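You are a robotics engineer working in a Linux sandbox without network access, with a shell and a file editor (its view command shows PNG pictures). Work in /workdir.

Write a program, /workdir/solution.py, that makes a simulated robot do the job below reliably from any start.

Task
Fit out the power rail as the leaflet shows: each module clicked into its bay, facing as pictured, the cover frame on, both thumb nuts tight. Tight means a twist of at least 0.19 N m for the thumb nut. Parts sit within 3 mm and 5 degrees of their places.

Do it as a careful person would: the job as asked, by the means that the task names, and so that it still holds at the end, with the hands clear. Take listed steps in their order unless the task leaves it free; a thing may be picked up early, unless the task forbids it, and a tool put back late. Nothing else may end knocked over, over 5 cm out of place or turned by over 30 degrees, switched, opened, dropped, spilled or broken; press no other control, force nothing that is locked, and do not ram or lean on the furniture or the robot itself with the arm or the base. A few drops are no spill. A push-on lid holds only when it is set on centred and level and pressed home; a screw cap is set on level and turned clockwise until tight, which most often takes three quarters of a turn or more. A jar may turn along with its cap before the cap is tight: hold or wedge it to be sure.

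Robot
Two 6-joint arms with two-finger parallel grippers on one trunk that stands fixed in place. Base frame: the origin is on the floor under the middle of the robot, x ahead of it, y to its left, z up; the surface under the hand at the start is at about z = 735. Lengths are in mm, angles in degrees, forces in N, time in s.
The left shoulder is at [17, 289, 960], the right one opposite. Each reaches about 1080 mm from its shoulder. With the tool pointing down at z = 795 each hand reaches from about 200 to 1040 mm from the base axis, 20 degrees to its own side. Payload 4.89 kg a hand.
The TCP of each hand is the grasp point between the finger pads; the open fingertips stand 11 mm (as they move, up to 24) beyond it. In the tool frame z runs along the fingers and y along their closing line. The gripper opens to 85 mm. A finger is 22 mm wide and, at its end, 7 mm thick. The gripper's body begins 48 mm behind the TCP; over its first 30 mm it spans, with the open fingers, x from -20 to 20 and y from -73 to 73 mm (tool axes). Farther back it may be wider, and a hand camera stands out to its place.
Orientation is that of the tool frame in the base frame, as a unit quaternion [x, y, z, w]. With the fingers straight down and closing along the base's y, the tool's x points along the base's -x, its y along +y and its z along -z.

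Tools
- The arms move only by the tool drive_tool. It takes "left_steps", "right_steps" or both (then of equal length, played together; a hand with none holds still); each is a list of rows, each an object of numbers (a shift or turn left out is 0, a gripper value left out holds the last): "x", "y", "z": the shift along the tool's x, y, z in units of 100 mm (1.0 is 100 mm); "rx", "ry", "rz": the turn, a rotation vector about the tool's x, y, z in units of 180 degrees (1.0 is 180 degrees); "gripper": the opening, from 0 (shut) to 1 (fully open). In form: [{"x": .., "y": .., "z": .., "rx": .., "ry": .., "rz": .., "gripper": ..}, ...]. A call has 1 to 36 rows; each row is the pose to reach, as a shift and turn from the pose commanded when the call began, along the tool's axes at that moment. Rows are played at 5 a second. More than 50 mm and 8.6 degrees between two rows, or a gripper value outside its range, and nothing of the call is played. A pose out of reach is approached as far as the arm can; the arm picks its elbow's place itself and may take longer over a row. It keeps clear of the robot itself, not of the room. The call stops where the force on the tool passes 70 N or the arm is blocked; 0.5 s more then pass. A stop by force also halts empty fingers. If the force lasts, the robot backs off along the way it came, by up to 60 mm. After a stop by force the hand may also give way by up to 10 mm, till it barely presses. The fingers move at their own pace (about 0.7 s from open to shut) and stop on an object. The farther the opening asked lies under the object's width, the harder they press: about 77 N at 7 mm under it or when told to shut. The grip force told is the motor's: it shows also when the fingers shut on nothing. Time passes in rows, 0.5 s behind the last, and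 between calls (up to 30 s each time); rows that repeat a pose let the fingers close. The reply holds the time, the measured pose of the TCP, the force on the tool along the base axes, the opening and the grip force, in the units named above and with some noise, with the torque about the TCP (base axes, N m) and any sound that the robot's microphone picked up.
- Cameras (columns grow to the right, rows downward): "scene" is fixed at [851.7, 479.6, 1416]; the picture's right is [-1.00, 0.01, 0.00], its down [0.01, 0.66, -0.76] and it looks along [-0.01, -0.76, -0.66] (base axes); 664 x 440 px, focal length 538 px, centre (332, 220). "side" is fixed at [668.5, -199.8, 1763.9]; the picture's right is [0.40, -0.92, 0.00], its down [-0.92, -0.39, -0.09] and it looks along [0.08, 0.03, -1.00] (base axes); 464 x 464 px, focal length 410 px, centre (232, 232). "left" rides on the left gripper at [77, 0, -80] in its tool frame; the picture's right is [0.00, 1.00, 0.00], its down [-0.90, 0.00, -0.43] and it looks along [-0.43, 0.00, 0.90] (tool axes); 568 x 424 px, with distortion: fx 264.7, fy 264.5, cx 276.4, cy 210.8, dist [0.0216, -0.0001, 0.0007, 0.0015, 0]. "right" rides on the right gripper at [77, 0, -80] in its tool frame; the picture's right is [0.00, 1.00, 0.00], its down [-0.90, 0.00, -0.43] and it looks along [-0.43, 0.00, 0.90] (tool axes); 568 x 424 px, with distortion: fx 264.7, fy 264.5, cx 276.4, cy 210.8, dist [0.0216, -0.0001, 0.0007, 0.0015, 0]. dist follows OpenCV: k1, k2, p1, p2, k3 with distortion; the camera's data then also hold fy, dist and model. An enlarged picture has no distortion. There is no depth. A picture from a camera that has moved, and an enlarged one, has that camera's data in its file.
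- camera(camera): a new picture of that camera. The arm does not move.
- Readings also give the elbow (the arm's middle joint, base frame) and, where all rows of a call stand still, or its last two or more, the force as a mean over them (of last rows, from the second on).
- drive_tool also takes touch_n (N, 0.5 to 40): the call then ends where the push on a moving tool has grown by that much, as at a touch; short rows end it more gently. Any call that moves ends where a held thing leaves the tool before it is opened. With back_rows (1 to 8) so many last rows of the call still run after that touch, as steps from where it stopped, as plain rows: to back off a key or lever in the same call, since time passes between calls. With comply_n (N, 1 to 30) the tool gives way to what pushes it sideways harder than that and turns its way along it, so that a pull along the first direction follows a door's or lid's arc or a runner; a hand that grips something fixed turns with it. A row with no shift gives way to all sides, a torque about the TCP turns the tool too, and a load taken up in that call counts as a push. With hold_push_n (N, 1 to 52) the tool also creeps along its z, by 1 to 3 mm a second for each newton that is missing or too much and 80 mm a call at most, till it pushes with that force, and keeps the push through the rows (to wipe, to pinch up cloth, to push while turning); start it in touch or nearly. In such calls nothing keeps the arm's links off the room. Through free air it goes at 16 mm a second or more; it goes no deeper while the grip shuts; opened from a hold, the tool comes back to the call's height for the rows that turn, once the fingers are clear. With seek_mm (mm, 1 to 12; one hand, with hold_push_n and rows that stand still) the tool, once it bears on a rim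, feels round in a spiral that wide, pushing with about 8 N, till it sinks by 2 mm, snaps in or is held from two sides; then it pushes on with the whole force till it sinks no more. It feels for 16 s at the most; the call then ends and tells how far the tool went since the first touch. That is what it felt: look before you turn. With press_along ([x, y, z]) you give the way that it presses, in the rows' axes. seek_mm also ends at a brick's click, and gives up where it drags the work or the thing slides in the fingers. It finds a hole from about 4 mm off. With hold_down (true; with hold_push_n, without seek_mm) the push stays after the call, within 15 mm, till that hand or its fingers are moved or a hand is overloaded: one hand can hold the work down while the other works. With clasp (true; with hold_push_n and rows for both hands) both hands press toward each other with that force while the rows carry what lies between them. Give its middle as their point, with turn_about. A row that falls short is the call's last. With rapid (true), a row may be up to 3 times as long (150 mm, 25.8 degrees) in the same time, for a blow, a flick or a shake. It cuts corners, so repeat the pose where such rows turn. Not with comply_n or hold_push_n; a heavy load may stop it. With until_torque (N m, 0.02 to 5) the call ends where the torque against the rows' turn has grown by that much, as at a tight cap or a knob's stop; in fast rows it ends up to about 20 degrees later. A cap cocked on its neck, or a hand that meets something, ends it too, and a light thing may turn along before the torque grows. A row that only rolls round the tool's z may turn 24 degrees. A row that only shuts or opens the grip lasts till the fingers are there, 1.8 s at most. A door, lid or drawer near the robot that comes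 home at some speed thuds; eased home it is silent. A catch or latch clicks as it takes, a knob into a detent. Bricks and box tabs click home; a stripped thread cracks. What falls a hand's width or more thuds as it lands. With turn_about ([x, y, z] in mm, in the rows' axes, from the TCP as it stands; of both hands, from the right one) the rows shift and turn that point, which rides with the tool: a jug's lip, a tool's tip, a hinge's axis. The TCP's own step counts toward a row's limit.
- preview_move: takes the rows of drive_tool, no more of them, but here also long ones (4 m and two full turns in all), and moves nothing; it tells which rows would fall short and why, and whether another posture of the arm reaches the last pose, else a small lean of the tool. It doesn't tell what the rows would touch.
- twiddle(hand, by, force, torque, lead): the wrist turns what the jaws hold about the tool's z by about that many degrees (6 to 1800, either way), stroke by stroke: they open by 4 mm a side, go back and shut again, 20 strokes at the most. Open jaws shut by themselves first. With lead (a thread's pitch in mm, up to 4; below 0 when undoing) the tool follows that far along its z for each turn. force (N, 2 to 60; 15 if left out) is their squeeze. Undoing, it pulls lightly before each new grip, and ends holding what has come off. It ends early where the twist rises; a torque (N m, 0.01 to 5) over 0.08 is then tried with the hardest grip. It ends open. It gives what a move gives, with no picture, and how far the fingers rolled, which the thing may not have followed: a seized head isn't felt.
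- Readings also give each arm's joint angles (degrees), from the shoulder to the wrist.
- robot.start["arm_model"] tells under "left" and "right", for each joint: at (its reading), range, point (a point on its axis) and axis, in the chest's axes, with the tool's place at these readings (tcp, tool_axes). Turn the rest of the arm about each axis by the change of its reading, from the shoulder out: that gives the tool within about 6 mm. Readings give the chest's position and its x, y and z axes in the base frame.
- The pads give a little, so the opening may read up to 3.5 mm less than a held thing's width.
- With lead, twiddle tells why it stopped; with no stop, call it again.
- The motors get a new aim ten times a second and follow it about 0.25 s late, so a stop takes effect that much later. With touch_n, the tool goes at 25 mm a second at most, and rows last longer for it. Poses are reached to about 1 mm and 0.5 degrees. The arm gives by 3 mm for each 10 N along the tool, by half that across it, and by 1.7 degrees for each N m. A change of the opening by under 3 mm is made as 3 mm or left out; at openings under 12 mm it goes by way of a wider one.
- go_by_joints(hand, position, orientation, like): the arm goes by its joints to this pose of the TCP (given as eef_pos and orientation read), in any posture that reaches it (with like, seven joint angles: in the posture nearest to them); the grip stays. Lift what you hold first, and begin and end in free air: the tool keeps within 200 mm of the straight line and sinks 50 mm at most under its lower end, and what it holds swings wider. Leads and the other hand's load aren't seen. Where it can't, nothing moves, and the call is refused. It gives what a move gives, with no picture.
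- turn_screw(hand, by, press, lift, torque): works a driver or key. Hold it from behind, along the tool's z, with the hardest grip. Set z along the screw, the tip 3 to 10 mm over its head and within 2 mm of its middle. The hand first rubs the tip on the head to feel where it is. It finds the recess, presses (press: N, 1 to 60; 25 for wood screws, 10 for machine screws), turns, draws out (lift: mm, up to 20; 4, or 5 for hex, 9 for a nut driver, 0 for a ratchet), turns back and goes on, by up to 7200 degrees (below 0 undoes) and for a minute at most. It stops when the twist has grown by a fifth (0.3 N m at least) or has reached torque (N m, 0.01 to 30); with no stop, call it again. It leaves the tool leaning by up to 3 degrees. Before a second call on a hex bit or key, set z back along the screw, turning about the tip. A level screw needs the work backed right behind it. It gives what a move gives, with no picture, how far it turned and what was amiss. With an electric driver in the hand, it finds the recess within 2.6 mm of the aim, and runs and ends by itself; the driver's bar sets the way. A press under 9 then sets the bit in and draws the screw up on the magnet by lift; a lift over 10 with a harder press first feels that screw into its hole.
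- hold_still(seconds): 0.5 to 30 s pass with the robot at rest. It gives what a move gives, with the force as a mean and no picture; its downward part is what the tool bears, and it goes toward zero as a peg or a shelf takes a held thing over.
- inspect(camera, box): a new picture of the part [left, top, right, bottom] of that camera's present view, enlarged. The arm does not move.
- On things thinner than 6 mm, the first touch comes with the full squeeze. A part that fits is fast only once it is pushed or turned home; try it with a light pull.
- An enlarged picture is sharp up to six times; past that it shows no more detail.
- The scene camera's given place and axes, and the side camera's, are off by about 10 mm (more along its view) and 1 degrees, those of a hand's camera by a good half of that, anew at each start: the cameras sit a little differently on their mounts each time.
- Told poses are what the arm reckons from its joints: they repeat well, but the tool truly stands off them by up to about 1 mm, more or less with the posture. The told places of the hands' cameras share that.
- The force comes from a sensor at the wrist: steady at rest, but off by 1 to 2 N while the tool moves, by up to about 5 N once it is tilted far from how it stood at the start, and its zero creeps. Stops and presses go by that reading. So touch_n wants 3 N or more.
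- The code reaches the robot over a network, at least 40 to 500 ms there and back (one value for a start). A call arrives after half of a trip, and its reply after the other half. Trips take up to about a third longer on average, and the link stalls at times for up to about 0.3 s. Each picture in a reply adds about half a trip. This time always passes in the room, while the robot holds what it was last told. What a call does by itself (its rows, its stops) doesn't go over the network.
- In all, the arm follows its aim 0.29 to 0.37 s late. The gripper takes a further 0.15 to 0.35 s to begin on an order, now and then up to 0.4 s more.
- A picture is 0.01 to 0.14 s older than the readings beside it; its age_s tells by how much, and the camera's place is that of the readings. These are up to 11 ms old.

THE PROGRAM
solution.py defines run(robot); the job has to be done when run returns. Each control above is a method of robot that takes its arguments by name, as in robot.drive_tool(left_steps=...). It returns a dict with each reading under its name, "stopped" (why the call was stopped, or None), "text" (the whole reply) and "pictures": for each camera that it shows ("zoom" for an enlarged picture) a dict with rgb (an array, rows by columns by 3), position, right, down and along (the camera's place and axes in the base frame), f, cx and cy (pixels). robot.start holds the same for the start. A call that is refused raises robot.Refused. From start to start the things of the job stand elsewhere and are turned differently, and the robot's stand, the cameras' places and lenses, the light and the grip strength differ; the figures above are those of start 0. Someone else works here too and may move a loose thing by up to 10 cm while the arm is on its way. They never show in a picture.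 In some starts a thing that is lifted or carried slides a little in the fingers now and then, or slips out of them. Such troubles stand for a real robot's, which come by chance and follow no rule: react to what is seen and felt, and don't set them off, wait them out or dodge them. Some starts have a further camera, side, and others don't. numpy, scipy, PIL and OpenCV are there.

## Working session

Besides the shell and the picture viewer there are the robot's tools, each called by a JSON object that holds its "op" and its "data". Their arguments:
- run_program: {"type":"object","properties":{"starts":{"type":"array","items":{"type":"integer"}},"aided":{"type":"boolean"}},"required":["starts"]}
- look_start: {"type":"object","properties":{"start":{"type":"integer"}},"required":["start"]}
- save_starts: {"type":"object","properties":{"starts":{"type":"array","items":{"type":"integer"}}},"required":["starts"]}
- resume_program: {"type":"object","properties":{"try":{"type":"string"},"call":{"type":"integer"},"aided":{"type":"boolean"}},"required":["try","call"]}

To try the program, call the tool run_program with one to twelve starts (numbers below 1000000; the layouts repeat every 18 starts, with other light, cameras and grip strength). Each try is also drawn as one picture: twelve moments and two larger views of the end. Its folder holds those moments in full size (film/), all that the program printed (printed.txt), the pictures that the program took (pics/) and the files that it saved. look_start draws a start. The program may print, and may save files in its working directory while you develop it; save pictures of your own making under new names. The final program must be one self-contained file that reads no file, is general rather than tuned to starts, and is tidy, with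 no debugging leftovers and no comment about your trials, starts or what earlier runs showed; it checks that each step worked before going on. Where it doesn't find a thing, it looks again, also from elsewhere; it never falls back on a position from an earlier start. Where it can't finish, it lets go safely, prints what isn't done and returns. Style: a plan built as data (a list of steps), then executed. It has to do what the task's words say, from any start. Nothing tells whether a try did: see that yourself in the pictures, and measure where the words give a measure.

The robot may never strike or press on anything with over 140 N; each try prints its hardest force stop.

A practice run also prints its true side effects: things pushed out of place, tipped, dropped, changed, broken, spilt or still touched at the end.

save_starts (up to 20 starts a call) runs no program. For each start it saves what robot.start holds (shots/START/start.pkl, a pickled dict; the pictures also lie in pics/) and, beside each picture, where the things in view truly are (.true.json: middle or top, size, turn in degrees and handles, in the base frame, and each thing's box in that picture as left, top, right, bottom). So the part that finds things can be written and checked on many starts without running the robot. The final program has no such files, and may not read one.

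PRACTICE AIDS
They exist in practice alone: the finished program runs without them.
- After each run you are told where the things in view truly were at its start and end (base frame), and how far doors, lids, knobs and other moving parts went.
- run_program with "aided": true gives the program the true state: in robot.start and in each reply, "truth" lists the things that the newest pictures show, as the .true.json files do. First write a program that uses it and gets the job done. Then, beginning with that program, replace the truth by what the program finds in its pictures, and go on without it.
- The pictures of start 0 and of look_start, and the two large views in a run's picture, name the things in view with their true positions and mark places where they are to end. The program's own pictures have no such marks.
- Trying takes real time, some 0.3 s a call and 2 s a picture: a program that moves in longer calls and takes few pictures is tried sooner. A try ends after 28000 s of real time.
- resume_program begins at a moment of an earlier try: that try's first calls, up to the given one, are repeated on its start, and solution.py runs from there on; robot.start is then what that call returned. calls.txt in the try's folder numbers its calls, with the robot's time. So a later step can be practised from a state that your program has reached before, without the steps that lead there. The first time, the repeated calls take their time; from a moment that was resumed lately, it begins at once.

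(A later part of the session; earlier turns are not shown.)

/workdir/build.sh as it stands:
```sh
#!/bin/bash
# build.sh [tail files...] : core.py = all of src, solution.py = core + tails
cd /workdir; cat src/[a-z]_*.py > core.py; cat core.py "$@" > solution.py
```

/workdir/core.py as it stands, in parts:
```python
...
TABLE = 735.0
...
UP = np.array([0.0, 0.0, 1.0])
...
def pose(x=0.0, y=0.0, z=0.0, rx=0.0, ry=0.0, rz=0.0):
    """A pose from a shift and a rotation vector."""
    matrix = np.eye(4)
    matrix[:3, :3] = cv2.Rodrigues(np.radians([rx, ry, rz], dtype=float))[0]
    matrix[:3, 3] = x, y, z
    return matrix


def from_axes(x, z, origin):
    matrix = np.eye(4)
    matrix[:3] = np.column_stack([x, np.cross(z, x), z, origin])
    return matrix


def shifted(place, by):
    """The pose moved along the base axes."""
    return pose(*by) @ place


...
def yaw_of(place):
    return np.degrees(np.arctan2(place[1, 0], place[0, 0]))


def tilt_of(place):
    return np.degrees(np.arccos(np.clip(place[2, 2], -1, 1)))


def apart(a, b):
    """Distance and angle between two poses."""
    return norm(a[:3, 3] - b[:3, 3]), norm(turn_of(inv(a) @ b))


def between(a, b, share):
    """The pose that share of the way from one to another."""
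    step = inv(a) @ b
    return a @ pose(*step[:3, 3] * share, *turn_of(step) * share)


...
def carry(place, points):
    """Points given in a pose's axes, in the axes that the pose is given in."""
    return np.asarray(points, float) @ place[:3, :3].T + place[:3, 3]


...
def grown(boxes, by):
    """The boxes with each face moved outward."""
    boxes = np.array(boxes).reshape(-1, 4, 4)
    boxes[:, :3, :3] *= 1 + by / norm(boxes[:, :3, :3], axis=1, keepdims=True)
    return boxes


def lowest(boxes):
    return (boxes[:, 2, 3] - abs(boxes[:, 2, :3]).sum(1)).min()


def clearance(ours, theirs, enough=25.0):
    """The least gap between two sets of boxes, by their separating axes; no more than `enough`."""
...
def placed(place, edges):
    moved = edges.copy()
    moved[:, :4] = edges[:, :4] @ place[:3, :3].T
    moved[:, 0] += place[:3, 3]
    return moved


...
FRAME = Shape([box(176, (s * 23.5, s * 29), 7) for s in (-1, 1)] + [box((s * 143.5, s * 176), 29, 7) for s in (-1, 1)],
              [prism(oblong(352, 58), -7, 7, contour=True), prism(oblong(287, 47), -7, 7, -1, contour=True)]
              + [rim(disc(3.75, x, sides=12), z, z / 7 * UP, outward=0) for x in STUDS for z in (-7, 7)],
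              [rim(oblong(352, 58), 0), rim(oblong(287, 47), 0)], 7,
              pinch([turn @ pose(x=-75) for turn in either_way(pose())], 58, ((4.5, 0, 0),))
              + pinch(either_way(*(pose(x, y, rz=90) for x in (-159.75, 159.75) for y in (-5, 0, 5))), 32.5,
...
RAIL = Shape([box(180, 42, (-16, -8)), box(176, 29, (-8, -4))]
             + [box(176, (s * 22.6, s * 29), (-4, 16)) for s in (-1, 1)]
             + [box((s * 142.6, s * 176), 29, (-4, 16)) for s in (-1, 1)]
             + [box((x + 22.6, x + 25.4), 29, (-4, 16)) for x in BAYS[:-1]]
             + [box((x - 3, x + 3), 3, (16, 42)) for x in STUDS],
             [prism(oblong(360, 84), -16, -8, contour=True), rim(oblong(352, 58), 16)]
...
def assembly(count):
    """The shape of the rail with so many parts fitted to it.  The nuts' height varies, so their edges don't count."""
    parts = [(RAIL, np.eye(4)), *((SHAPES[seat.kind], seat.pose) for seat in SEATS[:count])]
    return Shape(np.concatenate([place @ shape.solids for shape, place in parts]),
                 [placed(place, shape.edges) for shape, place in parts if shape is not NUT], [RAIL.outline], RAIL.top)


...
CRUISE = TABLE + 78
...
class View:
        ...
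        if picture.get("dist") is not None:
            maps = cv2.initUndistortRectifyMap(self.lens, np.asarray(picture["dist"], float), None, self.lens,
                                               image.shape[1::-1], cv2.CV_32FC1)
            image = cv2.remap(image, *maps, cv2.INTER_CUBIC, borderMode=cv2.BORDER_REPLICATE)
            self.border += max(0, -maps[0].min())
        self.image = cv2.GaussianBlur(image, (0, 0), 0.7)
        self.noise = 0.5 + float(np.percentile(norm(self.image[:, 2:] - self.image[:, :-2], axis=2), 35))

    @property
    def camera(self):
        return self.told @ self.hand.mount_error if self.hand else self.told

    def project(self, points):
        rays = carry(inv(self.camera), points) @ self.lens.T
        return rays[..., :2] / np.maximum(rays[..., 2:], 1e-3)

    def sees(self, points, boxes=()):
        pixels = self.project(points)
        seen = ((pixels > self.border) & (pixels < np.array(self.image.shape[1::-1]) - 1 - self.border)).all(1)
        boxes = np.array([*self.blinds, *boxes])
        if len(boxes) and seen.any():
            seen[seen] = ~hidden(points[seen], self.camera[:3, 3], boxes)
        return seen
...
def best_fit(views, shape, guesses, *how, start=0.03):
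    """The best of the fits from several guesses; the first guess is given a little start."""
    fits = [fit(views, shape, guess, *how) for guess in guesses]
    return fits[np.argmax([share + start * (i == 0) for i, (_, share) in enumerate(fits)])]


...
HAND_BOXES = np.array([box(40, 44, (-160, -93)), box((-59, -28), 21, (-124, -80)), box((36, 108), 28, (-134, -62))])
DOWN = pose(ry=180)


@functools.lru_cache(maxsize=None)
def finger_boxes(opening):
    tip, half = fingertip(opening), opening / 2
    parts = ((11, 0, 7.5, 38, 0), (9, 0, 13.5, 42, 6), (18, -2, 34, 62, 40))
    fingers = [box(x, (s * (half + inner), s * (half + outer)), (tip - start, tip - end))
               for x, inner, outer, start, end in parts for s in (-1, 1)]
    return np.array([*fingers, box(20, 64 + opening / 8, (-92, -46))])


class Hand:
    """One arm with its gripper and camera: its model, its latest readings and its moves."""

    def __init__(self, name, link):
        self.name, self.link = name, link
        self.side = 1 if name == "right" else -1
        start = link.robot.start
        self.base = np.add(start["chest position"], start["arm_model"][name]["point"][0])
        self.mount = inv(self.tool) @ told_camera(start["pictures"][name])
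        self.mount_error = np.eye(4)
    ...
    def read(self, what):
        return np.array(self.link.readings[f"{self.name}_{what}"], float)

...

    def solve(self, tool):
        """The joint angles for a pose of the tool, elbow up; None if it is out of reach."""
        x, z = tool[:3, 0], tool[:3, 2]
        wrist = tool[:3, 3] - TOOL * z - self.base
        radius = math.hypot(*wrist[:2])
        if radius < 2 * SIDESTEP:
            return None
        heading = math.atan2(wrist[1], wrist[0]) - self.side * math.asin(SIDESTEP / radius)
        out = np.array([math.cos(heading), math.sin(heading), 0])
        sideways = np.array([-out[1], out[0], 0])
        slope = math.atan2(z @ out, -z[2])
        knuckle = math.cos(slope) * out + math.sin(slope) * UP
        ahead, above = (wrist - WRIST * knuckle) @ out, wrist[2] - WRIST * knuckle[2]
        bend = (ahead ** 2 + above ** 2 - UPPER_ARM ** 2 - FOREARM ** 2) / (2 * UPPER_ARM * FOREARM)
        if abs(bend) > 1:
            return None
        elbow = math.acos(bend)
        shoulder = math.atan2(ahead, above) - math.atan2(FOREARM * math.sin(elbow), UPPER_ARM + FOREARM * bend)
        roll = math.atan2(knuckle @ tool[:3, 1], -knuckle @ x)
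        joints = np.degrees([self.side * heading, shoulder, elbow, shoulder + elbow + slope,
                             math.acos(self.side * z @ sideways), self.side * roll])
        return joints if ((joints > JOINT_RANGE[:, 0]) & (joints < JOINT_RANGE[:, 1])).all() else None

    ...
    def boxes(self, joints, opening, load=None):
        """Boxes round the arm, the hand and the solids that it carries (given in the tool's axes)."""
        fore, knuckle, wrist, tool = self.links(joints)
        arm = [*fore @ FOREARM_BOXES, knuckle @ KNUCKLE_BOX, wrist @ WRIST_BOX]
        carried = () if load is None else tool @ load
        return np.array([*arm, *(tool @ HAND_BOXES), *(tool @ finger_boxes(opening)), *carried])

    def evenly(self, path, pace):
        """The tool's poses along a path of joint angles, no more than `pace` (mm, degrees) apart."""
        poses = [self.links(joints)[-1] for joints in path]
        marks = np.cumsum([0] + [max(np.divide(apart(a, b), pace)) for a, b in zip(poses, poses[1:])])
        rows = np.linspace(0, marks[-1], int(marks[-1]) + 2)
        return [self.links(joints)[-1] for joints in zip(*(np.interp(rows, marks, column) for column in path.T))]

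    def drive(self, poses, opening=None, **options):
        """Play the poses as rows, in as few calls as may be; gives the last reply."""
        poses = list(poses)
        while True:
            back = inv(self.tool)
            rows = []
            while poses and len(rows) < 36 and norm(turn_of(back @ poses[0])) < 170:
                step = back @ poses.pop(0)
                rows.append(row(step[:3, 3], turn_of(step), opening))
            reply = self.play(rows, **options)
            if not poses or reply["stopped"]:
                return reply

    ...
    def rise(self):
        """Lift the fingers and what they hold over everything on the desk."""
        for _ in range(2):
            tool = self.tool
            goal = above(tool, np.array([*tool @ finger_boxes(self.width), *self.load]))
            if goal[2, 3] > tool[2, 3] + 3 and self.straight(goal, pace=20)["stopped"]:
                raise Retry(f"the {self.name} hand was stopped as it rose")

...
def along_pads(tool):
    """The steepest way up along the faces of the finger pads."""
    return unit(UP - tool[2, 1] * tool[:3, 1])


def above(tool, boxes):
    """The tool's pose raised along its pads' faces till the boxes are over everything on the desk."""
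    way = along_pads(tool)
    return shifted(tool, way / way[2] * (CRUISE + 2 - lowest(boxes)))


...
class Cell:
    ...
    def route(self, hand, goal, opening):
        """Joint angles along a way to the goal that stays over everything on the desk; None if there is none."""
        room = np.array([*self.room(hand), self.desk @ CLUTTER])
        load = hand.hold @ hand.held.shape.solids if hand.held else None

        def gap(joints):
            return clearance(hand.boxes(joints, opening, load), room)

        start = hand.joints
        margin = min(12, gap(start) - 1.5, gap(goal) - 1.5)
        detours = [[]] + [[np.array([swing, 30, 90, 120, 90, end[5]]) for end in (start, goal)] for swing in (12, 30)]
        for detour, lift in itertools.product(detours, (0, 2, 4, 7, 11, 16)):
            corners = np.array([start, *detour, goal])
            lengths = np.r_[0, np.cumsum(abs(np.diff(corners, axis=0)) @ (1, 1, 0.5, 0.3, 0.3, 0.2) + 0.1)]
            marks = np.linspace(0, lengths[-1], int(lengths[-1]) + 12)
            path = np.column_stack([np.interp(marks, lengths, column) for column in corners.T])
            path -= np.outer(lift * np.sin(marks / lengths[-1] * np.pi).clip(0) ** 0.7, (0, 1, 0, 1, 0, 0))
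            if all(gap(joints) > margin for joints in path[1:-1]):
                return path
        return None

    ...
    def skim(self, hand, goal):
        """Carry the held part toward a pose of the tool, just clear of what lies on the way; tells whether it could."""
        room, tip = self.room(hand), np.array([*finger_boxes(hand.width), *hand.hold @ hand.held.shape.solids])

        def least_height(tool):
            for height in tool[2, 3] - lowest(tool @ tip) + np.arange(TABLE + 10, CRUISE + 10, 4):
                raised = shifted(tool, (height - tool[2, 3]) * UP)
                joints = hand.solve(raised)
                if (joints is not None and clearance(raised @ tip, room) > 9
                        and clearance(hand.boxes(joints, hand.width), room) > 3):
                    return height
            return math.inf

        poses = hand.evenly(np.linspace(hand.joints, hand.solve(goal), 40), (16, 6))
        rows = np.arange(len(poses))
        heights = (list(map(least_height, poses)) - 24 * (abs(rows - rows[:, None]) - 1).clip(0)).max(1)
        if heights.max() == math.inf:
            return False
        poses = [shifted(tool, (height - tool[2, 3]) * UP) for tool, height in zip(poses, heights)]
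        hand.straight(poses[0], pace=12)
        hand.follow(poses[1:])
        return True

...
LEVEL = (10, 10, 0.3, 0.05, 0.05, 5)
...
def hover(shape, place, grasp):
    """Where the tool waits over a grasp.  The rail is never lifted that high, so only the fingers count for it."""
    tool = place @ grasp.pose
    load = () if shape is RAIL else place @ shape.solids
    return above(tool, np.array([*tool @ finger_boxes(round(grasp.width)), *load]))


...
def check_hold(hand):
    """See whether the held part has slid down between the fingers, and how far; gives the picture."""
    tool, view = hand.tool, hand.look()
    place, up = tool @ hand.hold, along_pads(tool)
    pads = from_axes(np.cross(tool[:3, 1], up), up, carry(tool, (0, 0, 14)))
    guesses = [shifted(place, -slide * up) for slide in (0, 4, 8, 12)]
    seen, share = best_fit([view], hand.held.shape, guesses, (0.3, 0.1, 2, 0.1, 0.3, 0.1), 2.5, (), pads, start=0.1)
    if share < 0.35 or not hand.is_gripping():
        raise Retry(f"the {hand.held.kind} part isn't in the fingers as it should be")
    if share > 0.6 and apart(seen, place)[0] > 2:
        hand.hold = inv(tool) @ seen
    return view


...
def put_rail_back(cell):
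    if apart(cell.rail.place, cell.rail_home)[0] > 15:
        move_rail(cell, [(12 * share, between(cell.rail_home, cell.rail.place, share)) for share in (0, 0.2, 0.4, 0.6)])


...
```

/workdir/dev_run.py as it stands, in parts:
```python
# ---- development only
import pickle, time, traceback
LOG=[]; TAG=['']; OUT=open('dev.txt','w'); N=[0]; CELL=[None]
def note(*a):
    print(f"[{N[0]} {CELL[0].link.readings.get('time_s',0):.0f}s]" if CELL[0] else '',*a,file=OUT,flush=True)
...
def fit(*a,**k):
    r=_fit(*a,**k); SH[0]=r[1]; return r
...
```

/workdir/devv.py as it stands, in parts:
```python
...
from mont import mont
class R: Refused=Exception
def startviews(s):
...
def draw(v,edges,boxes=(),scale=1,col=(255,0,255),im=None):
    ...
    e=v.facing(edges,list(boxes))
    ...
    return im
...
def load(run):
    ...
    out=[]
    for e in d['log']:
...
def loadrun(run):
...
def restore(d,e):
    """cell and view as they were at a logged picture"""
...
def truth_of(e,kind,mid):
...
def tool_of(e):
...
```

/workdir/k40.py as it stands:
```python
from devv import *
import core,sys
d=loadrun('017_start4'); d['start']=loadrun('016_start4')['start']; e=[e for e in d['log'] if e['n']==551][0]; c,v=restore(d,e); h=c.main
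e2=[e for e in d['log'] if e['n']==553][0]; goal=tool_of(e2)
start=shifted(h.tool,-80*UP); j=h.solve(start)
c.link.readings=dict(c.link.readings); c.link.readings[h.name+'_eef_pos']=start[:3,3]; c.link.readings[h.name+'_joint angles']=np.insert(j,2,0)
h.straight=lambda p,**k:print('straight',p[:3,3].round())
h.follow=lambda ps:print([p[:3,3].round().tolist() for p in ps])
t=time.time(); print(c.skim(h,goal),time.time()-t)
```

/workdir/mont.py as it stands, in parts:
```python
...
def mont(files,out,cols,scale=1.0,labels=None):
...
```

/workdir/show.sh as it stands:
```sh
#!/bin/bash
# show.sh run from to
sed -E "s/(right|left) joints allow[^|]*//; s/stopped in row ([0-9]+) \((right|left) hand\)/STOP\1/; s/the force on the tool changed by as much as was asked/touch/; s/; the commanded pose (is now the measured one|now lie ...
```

View /workdir/runs/019_start1006/film.png

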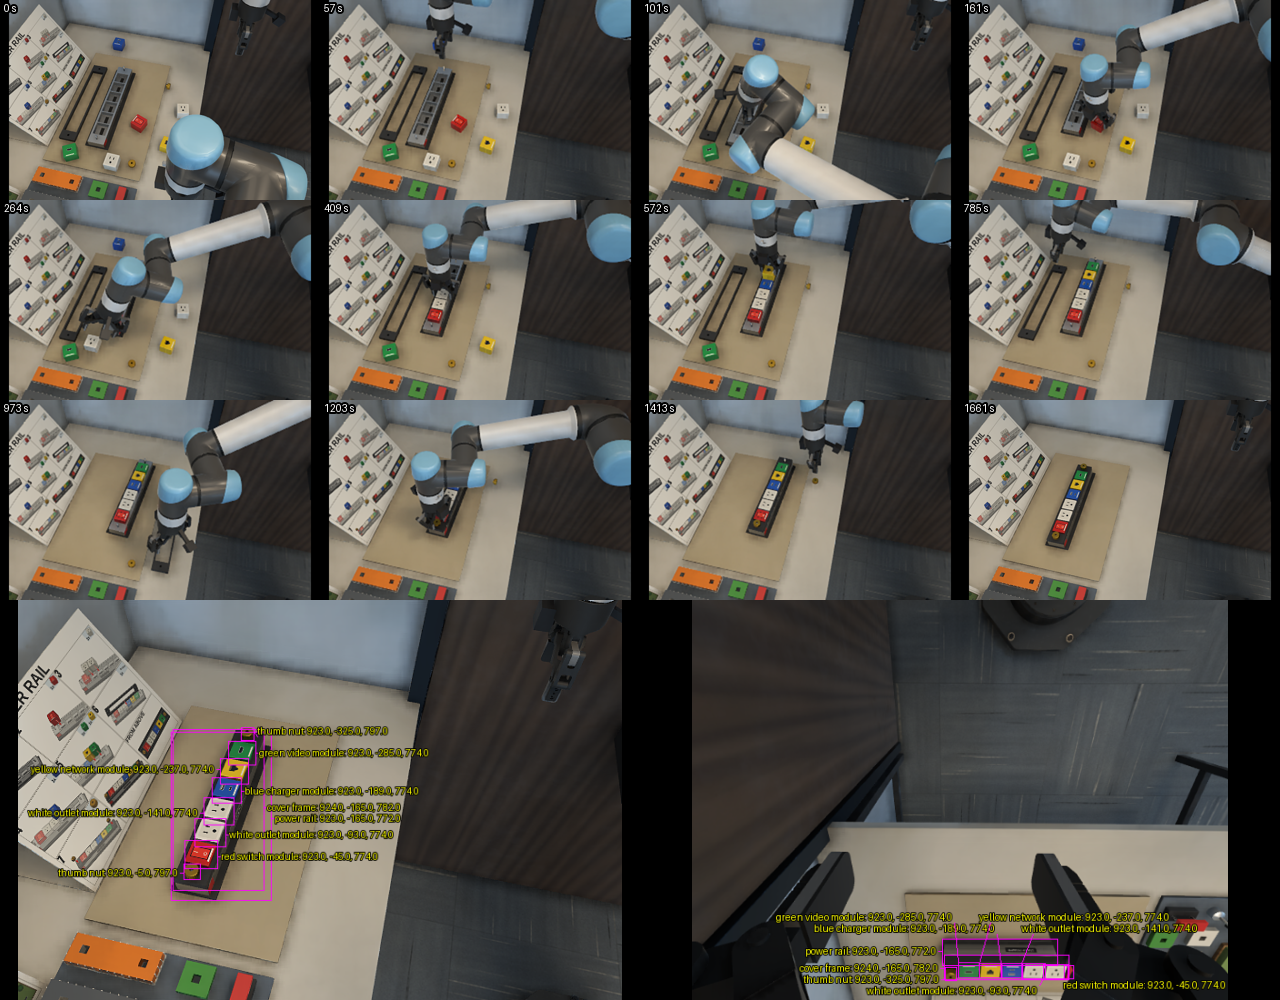

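```bash
cd /workdir && cat mont.py; sed -n '405,420p;447,452p;520,530p' runs/019_start1006/calls.txt | cut -c1-260; ls runs/019_start1006/film | head -20; cat > k41.py <<'E'
from devv import *
import sys
d=loadrun(sys.argv[1]); ims=[]
for n in map(int,sys.argv[2:]):
    e=[e for e in d['log'] if e['n']==n][0]
    im=cv2.imdecode(e['picture']['rgb'],1); im=cv2.resize(im,(568,424)); cv2.putText(im,str(n),(5,20),0,0.7,(255,255,0),2); ims.append(im)
while len(ims)%2: ims.append(0*ims[0])
out=np.vstack([np.hstack(ims[i:i+2]) for i in range(0,len(ims),2)])
cv2.imwrite('v/k41.png',out[...,::-1])
E
python - <<'E'
import pickle
d=pickle.load(open('/workdir/runs/019_start1006/log.pkl','rb'))
print([e['n'] for e in d['log'] if 395<e['n']<460])
E
python k41.py 019_start1006 403 411 414 485
```

```text
import sys
from PIL import Image, ImageDraw
def mont(files,out,cols,scale=1.0,labels=None):
    ims=[Image.open(f).convert('RGB') if isinstance(f,str) else Image.fromarray(f) for f in files]
    ims=[i.resize((int(i.width*scale),int(i.height*scale)),Image.LANCZOS) if scale!=1 else i for i in ims]
    w=max(i.width for i in ims);h=max(i.height for i in ims)
    rows=(len(ims)+cols-1)//cols
    M=Image.new('RGB',(w*cols,h*rows))
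    for k,i in enumerate(ims):
        M.paste(i,((k%cols)*w,(k//cols)*h))
        l=labels[k] if labels else (files[k][-34:] if isinstance(files[k],str) else str(k))
        d=ImageDraw.Draw(M); d.rectangle([(k%cols)*w,(k//cols)*h,(k%cols)*w+6*len(l)+4,(k//cols)*h+12],fill=(0,0,0)); d.text(((k%cols)*w+2,(k//cols)*h),l,fill=(255,255,0))
    M.save(out)
if __name__=='__main__':
    mont(sys.argv[4:],sys.argv[1],int(sys.argv[2]),float(sys.argv[3]))
405 828.9 s drive_tool
406 830.3 s drive_tool
407 831.6 s drive_tool
408 833.0 s drive_tool
409 835.1 s drive_tool
410 837.0 s drive_tool
411 837.1 s camera
412 842.5 s drive_tool
413 844.1 s drive_tool
414 844.1 s camera
415 850.5 s drive_tool
416 852.5 s drive_tool
417 854.4 s drive_tool
418 855.8 s drive_tool
419 858.4 s drive_tool
420 858.5 s camera
447 914.5 s drive_tool
448 914.6 s camera
449 919.9 s drive_tool
450 926.2 s drive_tool
451 931.3 s drive_tool
452 933.2 s drive_tool
520 1080.6 s drive_tool
521 1081.9 s drive_tool
522 1084.1 s drive_tool
523 1085.5 s drive_tool
524 1087.7 s drive_tool
525 1089.7 s drive_tool
526 1093.7 s drive_tool
527 1098.8 s drive_tool
528 1100.7 s drive_tool
529 1102.7 s drive_tool
530 1107.7 s drive_tool
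00_0s.png
01_57s.png
02_101s.png
03_161s.png
04_264s.png
05_409s.png
06_572s.png
07_785s.png
08_973s.png
09_1203s.png
10_1413s.png
11_1661s.png
[399, 401, 403, 411, 414, 420, 422, 424, 426, 428, 430, 432, 434, 436, 438, 440, 448, 455, 457, 459]
```

```bash
cd /workdir && ./show.sh 019_start1010 330 400 200 | grep -v "hold_push_n': 4" | head -60; echo ......; ./show.sh 019_start1010 622 660 220
```

```text
[330 708s] r {'touch_n': 4} -> [710.2, -123.5, 767.4] F [-0.7, -0.5, 1.6] M [-0.26, 0, -0.04] w 32.9 STOP22: touch | stopped in row 22 (right hand): the force on the tool changed by as much as was ask
[332 712s] release ok
[337 724s] examine frame at [ 699.9 -283.5 741.9] yaw -89.7 tilt 0.0
[339 731s] track frame at [ 700.1 -283.1 742. ] yaw -89.8 tilt 0.0 sh 0.94
[341 737s] r {'touch_n': 10} -> [700, -208.2, 756.6] F [-0.4, -1.6, 0.4] M [0.19, -0.06, 0.01] w 70.0 
[345 743s] take frame right lean 0 cost 0 w 58.1/58 j [ 7. 42. 93. 135. 90. 97.]
[346 745s] r {} -> [700, -207.9, 820.8] F [0.2, -0.9, -0.5] M [0.11, 0.02, -0.01] w 39.2 STOP5: the held thing left the tool | stopped in row 5 (right hand): the held thing left the tool
[347 746s] r {'seconds': 1} -> [700, -207.9, 820.8] F [0.1, -1.4, -0.5] M [0.17, 0, -0.02] w 0.0 
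[365 774s] sighting None sh 0.48 frame at [ 884.8 -178.9 782. ] yaw -78.4 tilt 0.0
[365 774s] survey 
 rail at [ 884.8 -178.9 772. ] yaw -78.4 tilt 0.0
 frame at [ 700. -283. 742.3] yaw 90.1 tilt 0.0
 nut at [ 973.3 -492.5 748.7] yaw 139.3 tilt 164.8
 nut at [664. -51.9 743.1] yaw -101.0 tilt 0.0
[369 793s] examine frame at [ 700.2 -283. 742. ] yaw 90.0 tilt 0.0
[371 796s] track frame at [ 700. -282.4 742. ] yaw 90.1 tilt 0.0 sh 0.97
[373 802s] r {'touch_n': 10} -> [699.2, -357.9, 757.0] F [0, -0.2, 0.6] M [-0.01, -0.02, 0.03] w 70.3 
[377 809s] take frame right lean 0 cost 0 w 58.1/58 j [ -6. 39. 100. 139. 90. -97.]
[379 811s] check_hold frame at [ 699. -283. 822.5] yaw 90.2 tilt 0.4 sh 0.98 w 58.1
[381 817s] check_hold frame at [ 885. -177.8 822.1] yaw -78.0 tilt 0.1 sh 0.95 w 58.1
[381 817s] track rail at [ 885.1 -179.2 772. ] yaw -78.4 tilt 0.0 sh 0.98
[383 820s] r {'touch_n': 6} -> [869.9, -105.2, 828.1] F [-0.6, -0.6, -0.4] M [0.13, -0.08, 0.01] w 58.1 
[387 828s] r {'touch_n': 4} -> [869.7, -105, 797.3] F [-0.8, -0.7, 2.1] M [0.29, -0.14, 0.13] w 58.1 
[388 832s] r {'hold_push_n': 12, } -> [869.7, -105, 797.3] F [-1.3, -0.7, 11.9] M [0.22, -0.21, 0.23] w 58.1 
[391 838s] release ok
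[393 841s] track rail at [ 884.9 -178.8 772. ] yaw -78.5 tilt 0.0 sh 0.74
[393 841s] sighting [-0.3 -0.2 -0.1] sh 0.89 frame at [ 884.7 -178.6 781.9] yaw -78.6 tilt 0.0
[395 849s] r {'touch_n': 4} -> [852.5, -22.1, 812.4] F [0.3, -0.2, 0.6] M [0.01, 0.02, 0.02] w 31.8 STOP12: touch | stopped in row 12 (right hand): the force on the tool changed by as much as was aske
[396 852s] r {'hold_push_n': 12, } -> [852.8, -22, 812.2] F [-2.8, -1.7, 12.5] M [0, 0.08, 0.01] w 32.5 
......
[624 1384s] track rail at [ 883. -178.5 772. ] yaw -78.5 tilt 0.0 sh 0.80
[624 1384s] sighting [ 0. 0. -1.4] sh 0.88 nut at [ 915.1 -335.2 795.6] yaw -78.5 tilt 0.0
[624 1384s] ===== put the rail back
[627 1392s] track rail at [ 884.4 -178.7 772. ] yaw -78.6 tilt 0.0 sh 0.81
[629 1397s] r {'touch_n': 10} -> [884.5, -179.2, 774.3] F [-0.4, -0.9, 0.0] M [0.12, -0.08, 0.01] w 70.3 
[633 1404s] take rail right lean 0 cost 0 w 58.1/58 j [ 7. 63. 46. 110. 90. 86.]
[637 1412s] r {'touch_n': 20} -> [917.2, -165.8, 796.8] F [2.7, 1.9, -3.2] M [0.13, 0.22, -0.29] w 58.1 STOP12: touch | stopped in row 12 (right hand): the force on the tool changed by as much as was asked
[638 1413s] r {'touch_n': 5} -> [917.2, -165.9, 796.8] F [1.9, 1, 0.0] M [0.11, 0.1, -0.29] w 58.1 STOP4: touch | stopped in row 4 (right hand): the force on the tool changed by as much as was asked
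[640 1416s] release ok
[657 1443s] survey 
 rail at [ 917.3 -167.8 772. ] yaw -88.1 tilt 0.0
[657 1443s] ===== take the hands away
[658 1454s] cpu 74.736472046
```

View /workdir/v/k41.png

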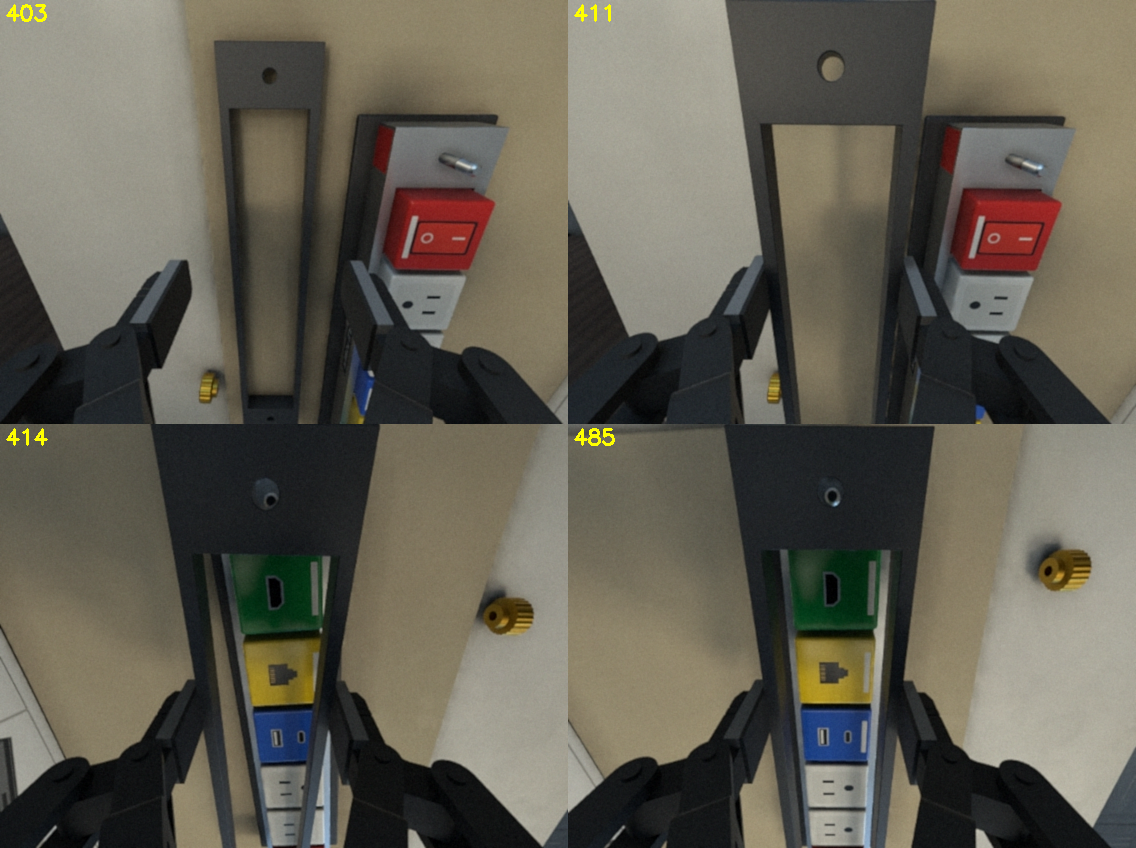

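```bash
cd /workdir && ./build.sh dev_run.py && cat > k42.py <<'E'
from devv import *
d=loadrun('019_start1006'); ims=[]
for n in (411,414,485):
    e=[e for e in d['log'] if e['n']==n][0]; c,v=restore(d,e); h=c.main
    tool=h.tool; place=tool@h.hold; up=along_pads(tool)
    pads=from_axes(np.cross(tool[:3,1],up),up,carry(tool,(0,0,14)))
    res=[]
    for slide in (0,4,8,12):
      for t in (-9,-6,-3,0,3,6,9):
        g=shifted(pads@pose(ry=t)@inv(pads)@place,-slide*up)
        res.append(fit([v],FRAME,g,(3,1,4,1,3,1),3,(),pads))
    res.sort(key=lambda r:-r[1])
    for p,s in res[:3]:
        print(n,round(s,2),'mid',p[:3,3].round(1),'ends',carry(p,[(-176,0,-7),(176,0,-7)]).round(1).tolist(),'exp',place[:3,3].round(1),tool[:3,3].round(1))
    p=res[0][0]
    sh=assembly(6); rr=[]
    for t in range(-12,13,2):
      for dy in range(-30,31,10):
        rr.append(fit([v],sh,c.rail.place@pose(0,dy,rz=t),LEVEL,5,p@FRAME.solids))
    q,s=max(rr,key=second); print('   rail',q[:3,3].round(1),yaw_of(q).round(1),round(s,2),'was',c.rail.place[:3,3].round(1),yaw_of(c.rail.place).round(1), 'studs',carry(q,[(-160,0,42),(160,0,42)]).round(1).tolist())
    im=draw(v,placed(p,FRAME.edges),p@grown(FRAME.solids,-0.8)); im=draw(v,placed(q,sh.edges),[*p@FRAME.solids,*q@grown(sh.solids,-.8)],col=(0,255,255),im=im); ims.append(im)
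mont(ims[:2],'v/k42.png',2)
E
python k42.py
```

```text
411 0.94 mid [ 795.8 -184.5  822.9] ends [[796.4, -360.5, 815.0], [795.2, -8.5, 816.8]] exp [ 796.1 -183.7  822.7] [ 795.8 -108.8  838.1]
411 0.94 mid [ 795.8 -184.5  822.8] ends [[796.3, -360.5, 814.9], [795.2, -8.5, 816.8]] exp [ 796.1 -183.7  822.7] [ 795.8 -108.8  838.1]
411 0.94 mid [ 795.8 -184.5  822.6] ends [[796.3, -360.5, 814.3], [795.2, -8.5, 817.0]] exp [ 796.1 -183.7  822.7] [ 795.8 -108.8  838.1]
   rail [ 891.9 -224.2  759. ] -89.5 0.91 was [ 890.8 -223.4  759. ] -89.9 studs [[890.4, -64.2, 801.0], [893.4, -384.2, 801.0]]
414 0.98 mid [ 896.4 -222.9  815.1] ends [[903.3, -48.3, 792.9], [889.6, -398.7, 823.4]] exp [ 895.2 -223.6  823.3] [ 893.2 -298.6  838. ]
414 0.98 mid [ 896.4 -222.9  815.3] ends [[903.3, -48.2, 793.3], [889.6, -398.7, 823.2]] exp [ 895.2 -223.6  823.3] [ 893.2 -298.6  838. ]
414 0.97 mid [ 896.4 -222.9  815.1] ends [[903.3, -48.3, 792.9], [889.6, -398.7, 823.4]] exp [ 895.2 -223.6  823.3] [ 893.2 -298.6  838. ]
   rail [ 880.  -221.   759.1] -86.6 0.97 was [ 890.8 -223.4  759. ] -89.9 studs [[870.5, -61.3, 801.1], [889.4, -380.7, 801.1]]
485 0.78 mid [ 859.9 -226.1  818.9] ends [[849.1, -401.9, 816.2], [870.6, -50.7, 807.6]] exp [ 859.1 -227.   822.2] [ 854.7 -301.8  837.3]
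485 0.78 mid [ 859.9 -226.1  818.9] ends [[849.1, -401.9, 816.4], [870.6, -50.7, 807.5]] exp [ 859.1 -227.   822.2] [ 854.7 -301.8  837.3]
485 0.78 mid [ 859.8 -226.1  819.4] ends [[849.1, -401.9, 816.1], [870.4, -50.6, 808.6]] exp [ 859.1 -227.   822.2] [ 854.7 -301.8  837.3]
   rail [ 859.4 -225.8  759.1] -93.2 0.98 was [ 859.1 -226.6  759. ] -93.1 studs [[868.3, -66.1, 801.1], [850.5, -385.6, 801.1]]
```

```bash
cd /workdir && cp -r src src_019 && cat > k43.py <<'E'
from devv import *
import sys
for run,n0,z in (('019_start1004',473,771),('019_start1011',546,766)):
    d=loadrun(run); L=[e for e in d['log'] if e['n']>n0][:2]; c,v=restore(d,L[0]); h=c.main; goal=tool_of(L[1])
    start=h.solve(shifted(h.tool,(z-h.tool[2,3])*UP))
    room=c.room(h); tip=np.array([*finger_boxes(h.width),*h.hold@h.held.shape.solids])
    print(run,start.round(),h.solve(goal).round())
    for p in h.evenly(np.linspace(start,h.solve(goal),40),(16,6)):
        out=[]
        for zz in (780,810,845):
            T=shifted(p,(zz-p[2,3])*UP); j=h.solve(T)
            if j is None: out.append(None); continue
            B=h.boxes(j,25)
            g=min((round(float(clearance(B[i:i+1],room[k:k+1])),1),i,k) for i in range(len(B)) for k in range(len(room)))
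            out.append((g,round(float(clearance(T@tip,room)),1)))
        print(p[:2,3].round(),out)
E
python k43.py
```

```text
019_start1004 [ -6.  50.  75. 124.  90. -41.] [  -2.   60.   43.  103.   90. -105.]
[ 817. -370.] [((1.8, 2, 2), 9.1), ((1.8, 2, 2), 25.0), ((1.8, 2, 2), 25.0)]
[ 827. -367.] [((5.3, 2, 2), 9.1), ((5.3, 2, 2), 25.0), ((5.3, 2, 2), 25.0)]
[ 837. -364.] [((8.7, 2, 2), 9.2), ((8.7, 2, 2), 25.0), ((8.7, 2, 2), 25.0)]
[ 847. -360.] [((12.1, 2, 2), 9.2), ((12.1, 2, 2), 25.0), ((12.1, 2, 2), 25.0)]
[ 856. -357.] [((5.3, 8, 8), 5.3), ((15.6, 2, 2), 17.3), ((15.6, 2, 2), 25.0)]
[ 865. -353.] [((5.0, 8, 8), 4.4), ((7.7, 8, 27), 7.7), ((19.0, 2, 2), 25.0)]
[ 874. -349.] [((-0.8, 8, 10), -0.8), ((-0.8, 8, 27), -0.8), ((25.0, 0, 0), 25.0)]
[ 882. -345.] [((-4.7, 8, 13), -5.5), ((-3.1, 8, 30), -3.1), ((25.0, 0, 0), 25.0)]
[ 889. -341.] [((-8.8, 8, 13), -13.0), ((-3.1, 8, 30), -7.0), ((20.0, 8, 20), 18.1)]
[ 896. -336.] [((-13.1, 8, 30), -13.1), ((-3.1, 8, 30), -7.0), ((20.0, 8, 20), 16.0)]
[ 903. -332.] [((-17.4, 8, 13), -17.4), ((-3.1, 8, 30), -7.0), ((19.9, 8, 20), 16.0)]
[ 909. -327.] [((-20.0, 10, 30), -20.0), ((-3.1, 8, 30), -8.5), ((20.0, 9, 20), 16.0)]
[ 914. -323.] [((-17.0, 9, 30), -17.0), ((-3.1, 8, 30), -9.3), ((20.0, 8, 20), 16.0)]
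019_start1011 [-11.  65.  46. 114. 104. -98.] [ -5.  55.  55. 111. 105. -95.]
[ 916. -515.] [((-1.3, 2, 1), 14.1), ((-1.0, 2, 1), 25.0), ((-0.7, 2, 1), 25.0)]
[ 914. -503.] [((9.2, 2, 1), 14.1), ((9.4, 2, 1), 25.0), ((9.8, 2, 1), 25.0)]
[ 912. -492.] [((16.3, 9, 36), 11.4), ((19.9, 2, 1), 25.0), ((20.2, 2, 1), 25.0)]
[ 909. -481.] [((11.1, 8, 36), 6.3), ((25.0, 0, 0), 25.0), ((25.0, 0, 0), 25.0)]
[ 906. -469.] [((11.1, 8, 36), 6.3), ((25.0, 0, 0), 25.0), ((25.0, 0, 0), 25.0)]
[ 903. -458.] [((1.8, 13, 27), 1.8), ((16.1, 9, 30), 14.9), ((25.0, 0, 0), 25.0)]
[ 899. -447.] [((-2.3, 9, 30), -2.3), ((5.4, 9, 30), 3.8), ((24.0, 9, 20), 18.3)]
[ 895. -436.] [((-12.9, 9, 30), -12.9), ((-5.0, 9, 30), -5.0), ((18.0, 9, 20), 13.7)]
[ 891. -425.] [((-20.8, 9, 30), -20.3), ((-5.1, 9, 30), -9.2), ((18.0, 8, 20), 13.2)]
[ 886. -414.] [((-16.8, 8, 13), -16.3), ((-5.1, 9, 30), -9.2), ((19.1, 8, 20), 13.2)]
```

```bash
cd /workdir && python - <<'E'
def sub(p,*pairs):
    s=open(p).read()
    for a,b in pairs:
        assert s.count(a)==1,(p,a,s.count(a))
        s=s.replace(a,b)
    open(p,'w').write(s)
sub('src/a_geom.py',('''def tilt_of(place):
    return np.degrees(np.arccos(np.clip(place[2, 2], -1, 1)))


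''',''))
sub('src/d_arm.py',
('''DOWN = pose(ry=180)
''','''DOWN = pose(ry=180)
PADS = pose(z=14)  # where the finger pads bear on a part, in the tool's axes
SWINGS = np.array([PADS @ pose(ry=angle) @ inv(PADS) for angle in (-7, 7)])
'''),
('''class Hand:
''','''def bulk(shape, hold):
    """The room that a carried part needs, in the tool's axes: it may swing a little between the pads."""
    return np.concatenate(SWINGS[:, None] @ hold @ shape.solids)


class Hand:
'''),
('''    def solve(self, tool):
''','''    @property
    def tip(self):
        """Boxes round the fingers and what they carry, in the tool's axes."""
        return np.array([*finger_boxes(self.width), *(bulk(self.held.shape, self.hold) if self.held else ())])

    def solve(self, tool):
'''),
('''            goal = above(tool, np.array([*tool @ finger_boxes(self.width), *self.load]))
''','''            goal = above(tool, self.tip)
'''),
('''    """The tool's pose raised along its pads' faces till the boxes are over everything on the desk."""''',
 '''    """The tool's pose raised along its pads' faces till the boxes, given in its axes, are over all on the desk."""'''),
('''(CRUISE + 2 - lowest(boxes)))''','''(CRUISE + 2 - lowest(tool @ boxes)))'''),
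('''            back = inv(self.tool)
            rows = []
''','''            tool, rows = self.tool, []
            if max(np.divide(apart(tool, poses[0]), (45, 8))) > 1:
                poses.insert(0, between(tool, poses[0], 0.5))
            back = inv(tool)
'''))
sub('src/e_cell.py',
('''        load = hand.hold @ hand.held.shape.solids if hand.held else None
''','''        load = bulk(hand.held.shape, hand.hold) if hand.held else None
'''),
('''        """Carry the held part toward a pose of the tool, just clear of what lies on the way; tells whether it could."""
        room, tip = self.room(hand), np.array([*finger_boxes(hand.width), *hand.hold @ hand.held.shape.solids])

        def least_height(tool):
            for height in tool[2, 3] - lowest(tool @ tip) + np.arange(TABLE + 10, CRUISE + 10, 4):
                raised = shifted(tool, (height - tool[2, 3]) * UP)
                joints = hand.solve(raised)
                if (joints is not None and clearance(raised @ tip, room) > 9
                        and clearance(hand.boxes(joints, hand.width), room) > 3):
                    return height
            return math.inf
''','''        """Carry the held part toward a pose of the tool, low over what lies on the way; tells whether it could.

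        There is just the room left under the part for it to fall clear of the fingers."""
        room, tip = self.room(hand), hand.tip
        margin = min(3, clearance(hand.boxes(hand.joints, hand.width), room) - 1.5)

        def least_height(tool):
            for height in tool[2, 3] - lowest(tool @ tip) + np.arange(TABLE + 18, CRUISE + 18, 4):
                raised = shifted(tool, (height - tool[2, 3]) * UP)
                joints = hand.solve(raised)
                if (joints is not None and clearance(shifted(raised, -8 * UP) @ tip, room) > 9
                        and clearance(hand.boxes(joints, hand.width), room) > margin):
                    return height
            return math.inf
'''))
sub('src/g_plan.py',
('''    tool = place @ grasp.pose
    load = () if shape is RAIL else place @ shape.solids
    return above(tool, np.array([*tool @ finger_boxes(round(grasp.width)), *load]))
''','''    load = () if shape is RAIL else bulk(shape, inv(grasp.pose))
    return above(place @ grasp.pose, np.array([*finger_boxes(round(grasp.width)), *load]))
'''))
sub('src/h_job.py',
('''up, carry(tool, (0, 0, 14)))''','''up, (tool @ PADS)[:3, 3])'''),
('''    if apart(cell.rail.place, cell.rail_home)[0] > 15:
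''','''    distance, angle = apart(cell.rail.place, cell.rail_home)
    if distance > 6 or angle > 3:
'''))
s=open('dev_run.py').read()
s=s.replace("import pickle, time, traceback\n","import pickle, time, traceback\ndef tilt_of(place): return np.degrees(np.arccos(np.clip(place[2, 2], -1, 1)))\n")
open('dev_run.py','w').write(s)
s=open('devv.py').read()
s=s.replace("class R:","def tilt_of(place): return np.degrees(np.arccos(np.clip(place[2, 2], -1, 1)))\nclass R:",1)
open('devv.py','w').write(s)
E
./build.sh dev_run.py; awk 'length>120{print FILENAME": "FNR}' core.py; python k40.py
cat > k44.py <<'E'
from devv import *
for run in sorted(glob.glob('runs/016_*')+glob.glob('runs/019_*')):
    d=loadrun(run[5:])
    for e in d['log']:
        st=e['state']['hands'][e['hand']]
        if not st['held'] or st['held'][0]!='frame' or st['span']<50: continue
        c,v=restore(d,e); h=v.hand
        tool=h.tool; place=tool@h.hold; up=along_pads(tool)
        pads=from_axes(np.cross(tool[:3,1],up),up,carry(tool,(0,0,14)))
        how=((0.3,0.1,2,0.1,0.3,0.1),2.5,(),pads)
        g=[shifted(pads@pose(ry=t)@inv(pads)@place,-s*up) for t in (0,2,-2,4,-4,6,-6) for s in (0,4,8,12)]
        p0,s0=best_fit([v],FRAME,g[:4],*how,start=.1); p1,s1=best_fit([v],FRAME,g,*how,start=.1)
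        T=truth_of(e,'frame',place[:3,3])
        print(run[5:],e['n'],'old %.2f d %.1f a %.1f'%(s0,*apart(p0,place)),' new %.2f d %.1f a %.1f'%(s1,*apart(p1,place)),T and (T['tilt'],round(T['centre'][2]-place[2,3],1)))
E
python k44.py
```

```text
straight [ 723. -477.  790.]
[[738.0, -478.0, 790.0], [753.0, -478.0, 790.0], [769.0, -478.0, 790.0], [784.0, -478.0, 790.0], [799.0, -477.0, 790.0], [814.0, -476.0, 790.0], [828.0, -475.0, 790.0], [843.0, -473.0, 790.0], [858.0, -470.0, 798.0], [872.0, -467.0, 822.0], [886.0, -464.0, 834.0], [899.0, -459.0, 838.0], [912.0, -454.0, 846.0], [924.0, -448.0, 850.0], [936.0, -441.0, 850.0], [946.0, -434.0, 850.0]]
True 0.04938459396362305
016_start1 328 old 0.96 d 0.4 a 0.1  new 0.96 d 0.4 a 0.1 (0, np.float64(-0.2))
016_start1 331 old 0.78 d 0.6 a 0.1  new 0.78 d 0.6 a 0.1 (1, np.float64(0.4))
016_start10 296 old 0.96 d 0.7 a 0.1  new 0.96 d 0.7 a 0.1 (0, np.float64(-1.4))
016_start10 299 old 0.77 d 0.6 a 0.1  new 0.77 d 0.6 a 0.1 (0, np.float64(-0.6))
016_start11 309 old 0.98 d 0.2 a 0.1  new 0.98 d 0.2 a 0.1 (0, np.float64(-0.9))
016_start11 311 old 0.94 d 0.2 a 0.0  new 0.94 d 0.2 a 0.0 (0, np.float64(-0.6))
016_start12 313 old 1.00 d 0.6 a 0.0  new 1.00 d 0.6 a 0.0 (0, np.float64(-0.3))
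016_start12 315 old 0.88 d 0.2 a 0.0  new 0.88 d 0.2 a 0.0 (0, np.float64(-0.3))
016_start13 366 old 0.96 d 0.4 a 0.2  new 0.96 d 0.4 a 0.2 (0, np.float64(0.2))
016_start13 369 old 0.92 d 0.4 a 0.2  new 0.92 d 0.4 a 0.2 (0, np.float64(-0.6))
016_start2 353 old 0.96 d 0.3 a 0.2  new 0.96 d 0.3 a 0.2 (0, np.float64(0.2))
016_start2 356 old 0.89 d 0.3 a 0.2  new 0.89 d 0.3 a 0.2 (0, np.float64(0.7))
016_start3 378 old 0.91 d 0.2 a 0.1  new 0.91 d 0.2 a 0.1 (0, np.float64(-0.7))
016_start3 380 old 0.79 d 2.3 a 0.1  new 0.84 d 3.9 a 1.9 (0, np.float64(-0.0))
016_start4 307 old 0.95 d 0.8 a 0.2  new 0.95 d 0.8 a 0.2 (0, np.float64(-0.5))
016_start4 310 old 0.58 d 2.5 a 0.2  new 0.92 d 5.9 a 3.6 (3, np.float64(-5.7))
016_start5 381 old 0.93 d 1.5 a 0.2  new 0.93 d 1.5 a 0.2 (0, np.float64(-0.5))
016_start5 384 old 0.68 d 1.5 a 0.1  new 0.79 d 5.2 a 4.2 (2, np.float64(-5.3))
016_start6 340 old 0.90 d 0.2 a 0.2  new 0.90 d 0.2 a 0.2 (0, np.float64(-0.2))
016_start6 342 old 0.88 d 0.4 a 0.1  new 0.88 d 0.4 a 0.1 (0, np.float64(-0.1))
016_start7 312 old 0.97 d 0.3 a 0.1  new 0.97 d 0.3 a 0.1 (0, np.float64(-0.0))
016_start7 314 old 0.81 d 0.1 a 0.1  new 0.81 d 0.1 a 0.1 (1, np.float64(0.2))
016_start9 310 old 0.97 d 0.4 a 0.0  new 0.97 d 0.4 a 0.0 (0, np.float64(0.0))
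016_start9 313 old 0.67 d 2.4 a 0.1  new 0.89 d 7.0 a 4.0 (4, np.float64(-7.0))
019_start1000 320 old 0.97 d 0.4 a 0.1  new 0.97 d 0.4 a 0.1 None
019_start1000 322 old 0.94 d 0.5 a 0.1  new 0.94 d 0.5 a 0.1 None
019_start1001 383 old 0.99 d 0.4 a 0.0  new 0.99 d 0.4 a 0.0 None
019_start1001 385 old 0.91 d 0.2 a 0.0  new 0.91 d 0.2 a 0.0 None
019_start1002 309 old 0.90 d 0.6 a 0.1  new 0.90 d 0.6 a 0.1 None
019_start1002 311 old 0.67 d 0.7 a 0.1  new 0.67 d 0.7 a 0.1 None
019_start1003 312 old 0.97 d 0.7 a 0.2  new 0.97 d 0.7 a 0.2 None
019_start1003 315 old 0.91 d 0.8 a 0.2  new 0.91 d 0.8 a 0.2 None
019_start1004 334 old 0.91 d 0.2 a 0.1  new 0.91 d 0.2 a 0.1 None
019_start1004 336 old 0.91 d 0.4 a 0.0  new 0.91 d 0.4 a 0.0 None
019_start1005 337 old 0.99 d 0.4 a 0.0  new 0.99 d 0.4 a 0.0 None
019_start1005 339 old 0.95 d 0.3 a 0.0  new 0.95 d 0.3 a 0.0 None
019_start1006 411 old 0.91 d 0.2 a 0.1  new 0.91 d 0.2 a 0.1 None
019_start1006 414 old 0.46 d 0.0 a 0.1  new 0.69 d 6.1 a 3.8 None
019_start1006 448 old 0.97 d 0.7 a 0.2  new 0.97 d 0.7 a 0.2 None
019_start1006 483 old 0.87 d 0.3 a 0.1  new 0.87 d 0.3 a 0.1 None
019_start1006 485 old 0.67 d 0.4 a 0.1  new 0.67 d 0.4 a 0.1 None
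019_start1007 337 old 0.95 d 0.5 a 0.2  new 0.95 d 0.5 a 0.2 None
019_start1007 340 old 0.86 d 0.8 a 0.0  new 0.86 d 0.8 a 0.0 None
019_start1008 352 old 0.96 d 1.3 a 0.1  new 0.96 d 1.3 a 0.1 None
019_start1008 354 old 0.85 d 1.1 a 0.1  new 0.85 d 1.1 a 0.1 None
019_start1009 301 old 0.98 d 0.7 a 0.1  new 0.98 d 0.7 a 0.1 None
019_start1009 304 old 0.92 d 0.4 a 0.0  new 0.92 d 0.4 a 0.0 None
019_start1010 379 old 0.98 d 0.4 a 0.1  new 0.98 d 0.4 a 0.1 None
019_start1010 381 old 0.95 d 0.4 a 0.1  new 0.95 d 0.4 a 0.1 None
019_start1011 376 old 0.99 d 0.6 a 0.1  new 0.99 d 0.6 a 0.1 None
019_start1011 379 old 0.71 d 0.6 a 0.2  new 0.86 d 3.8 a 2.1 None
```

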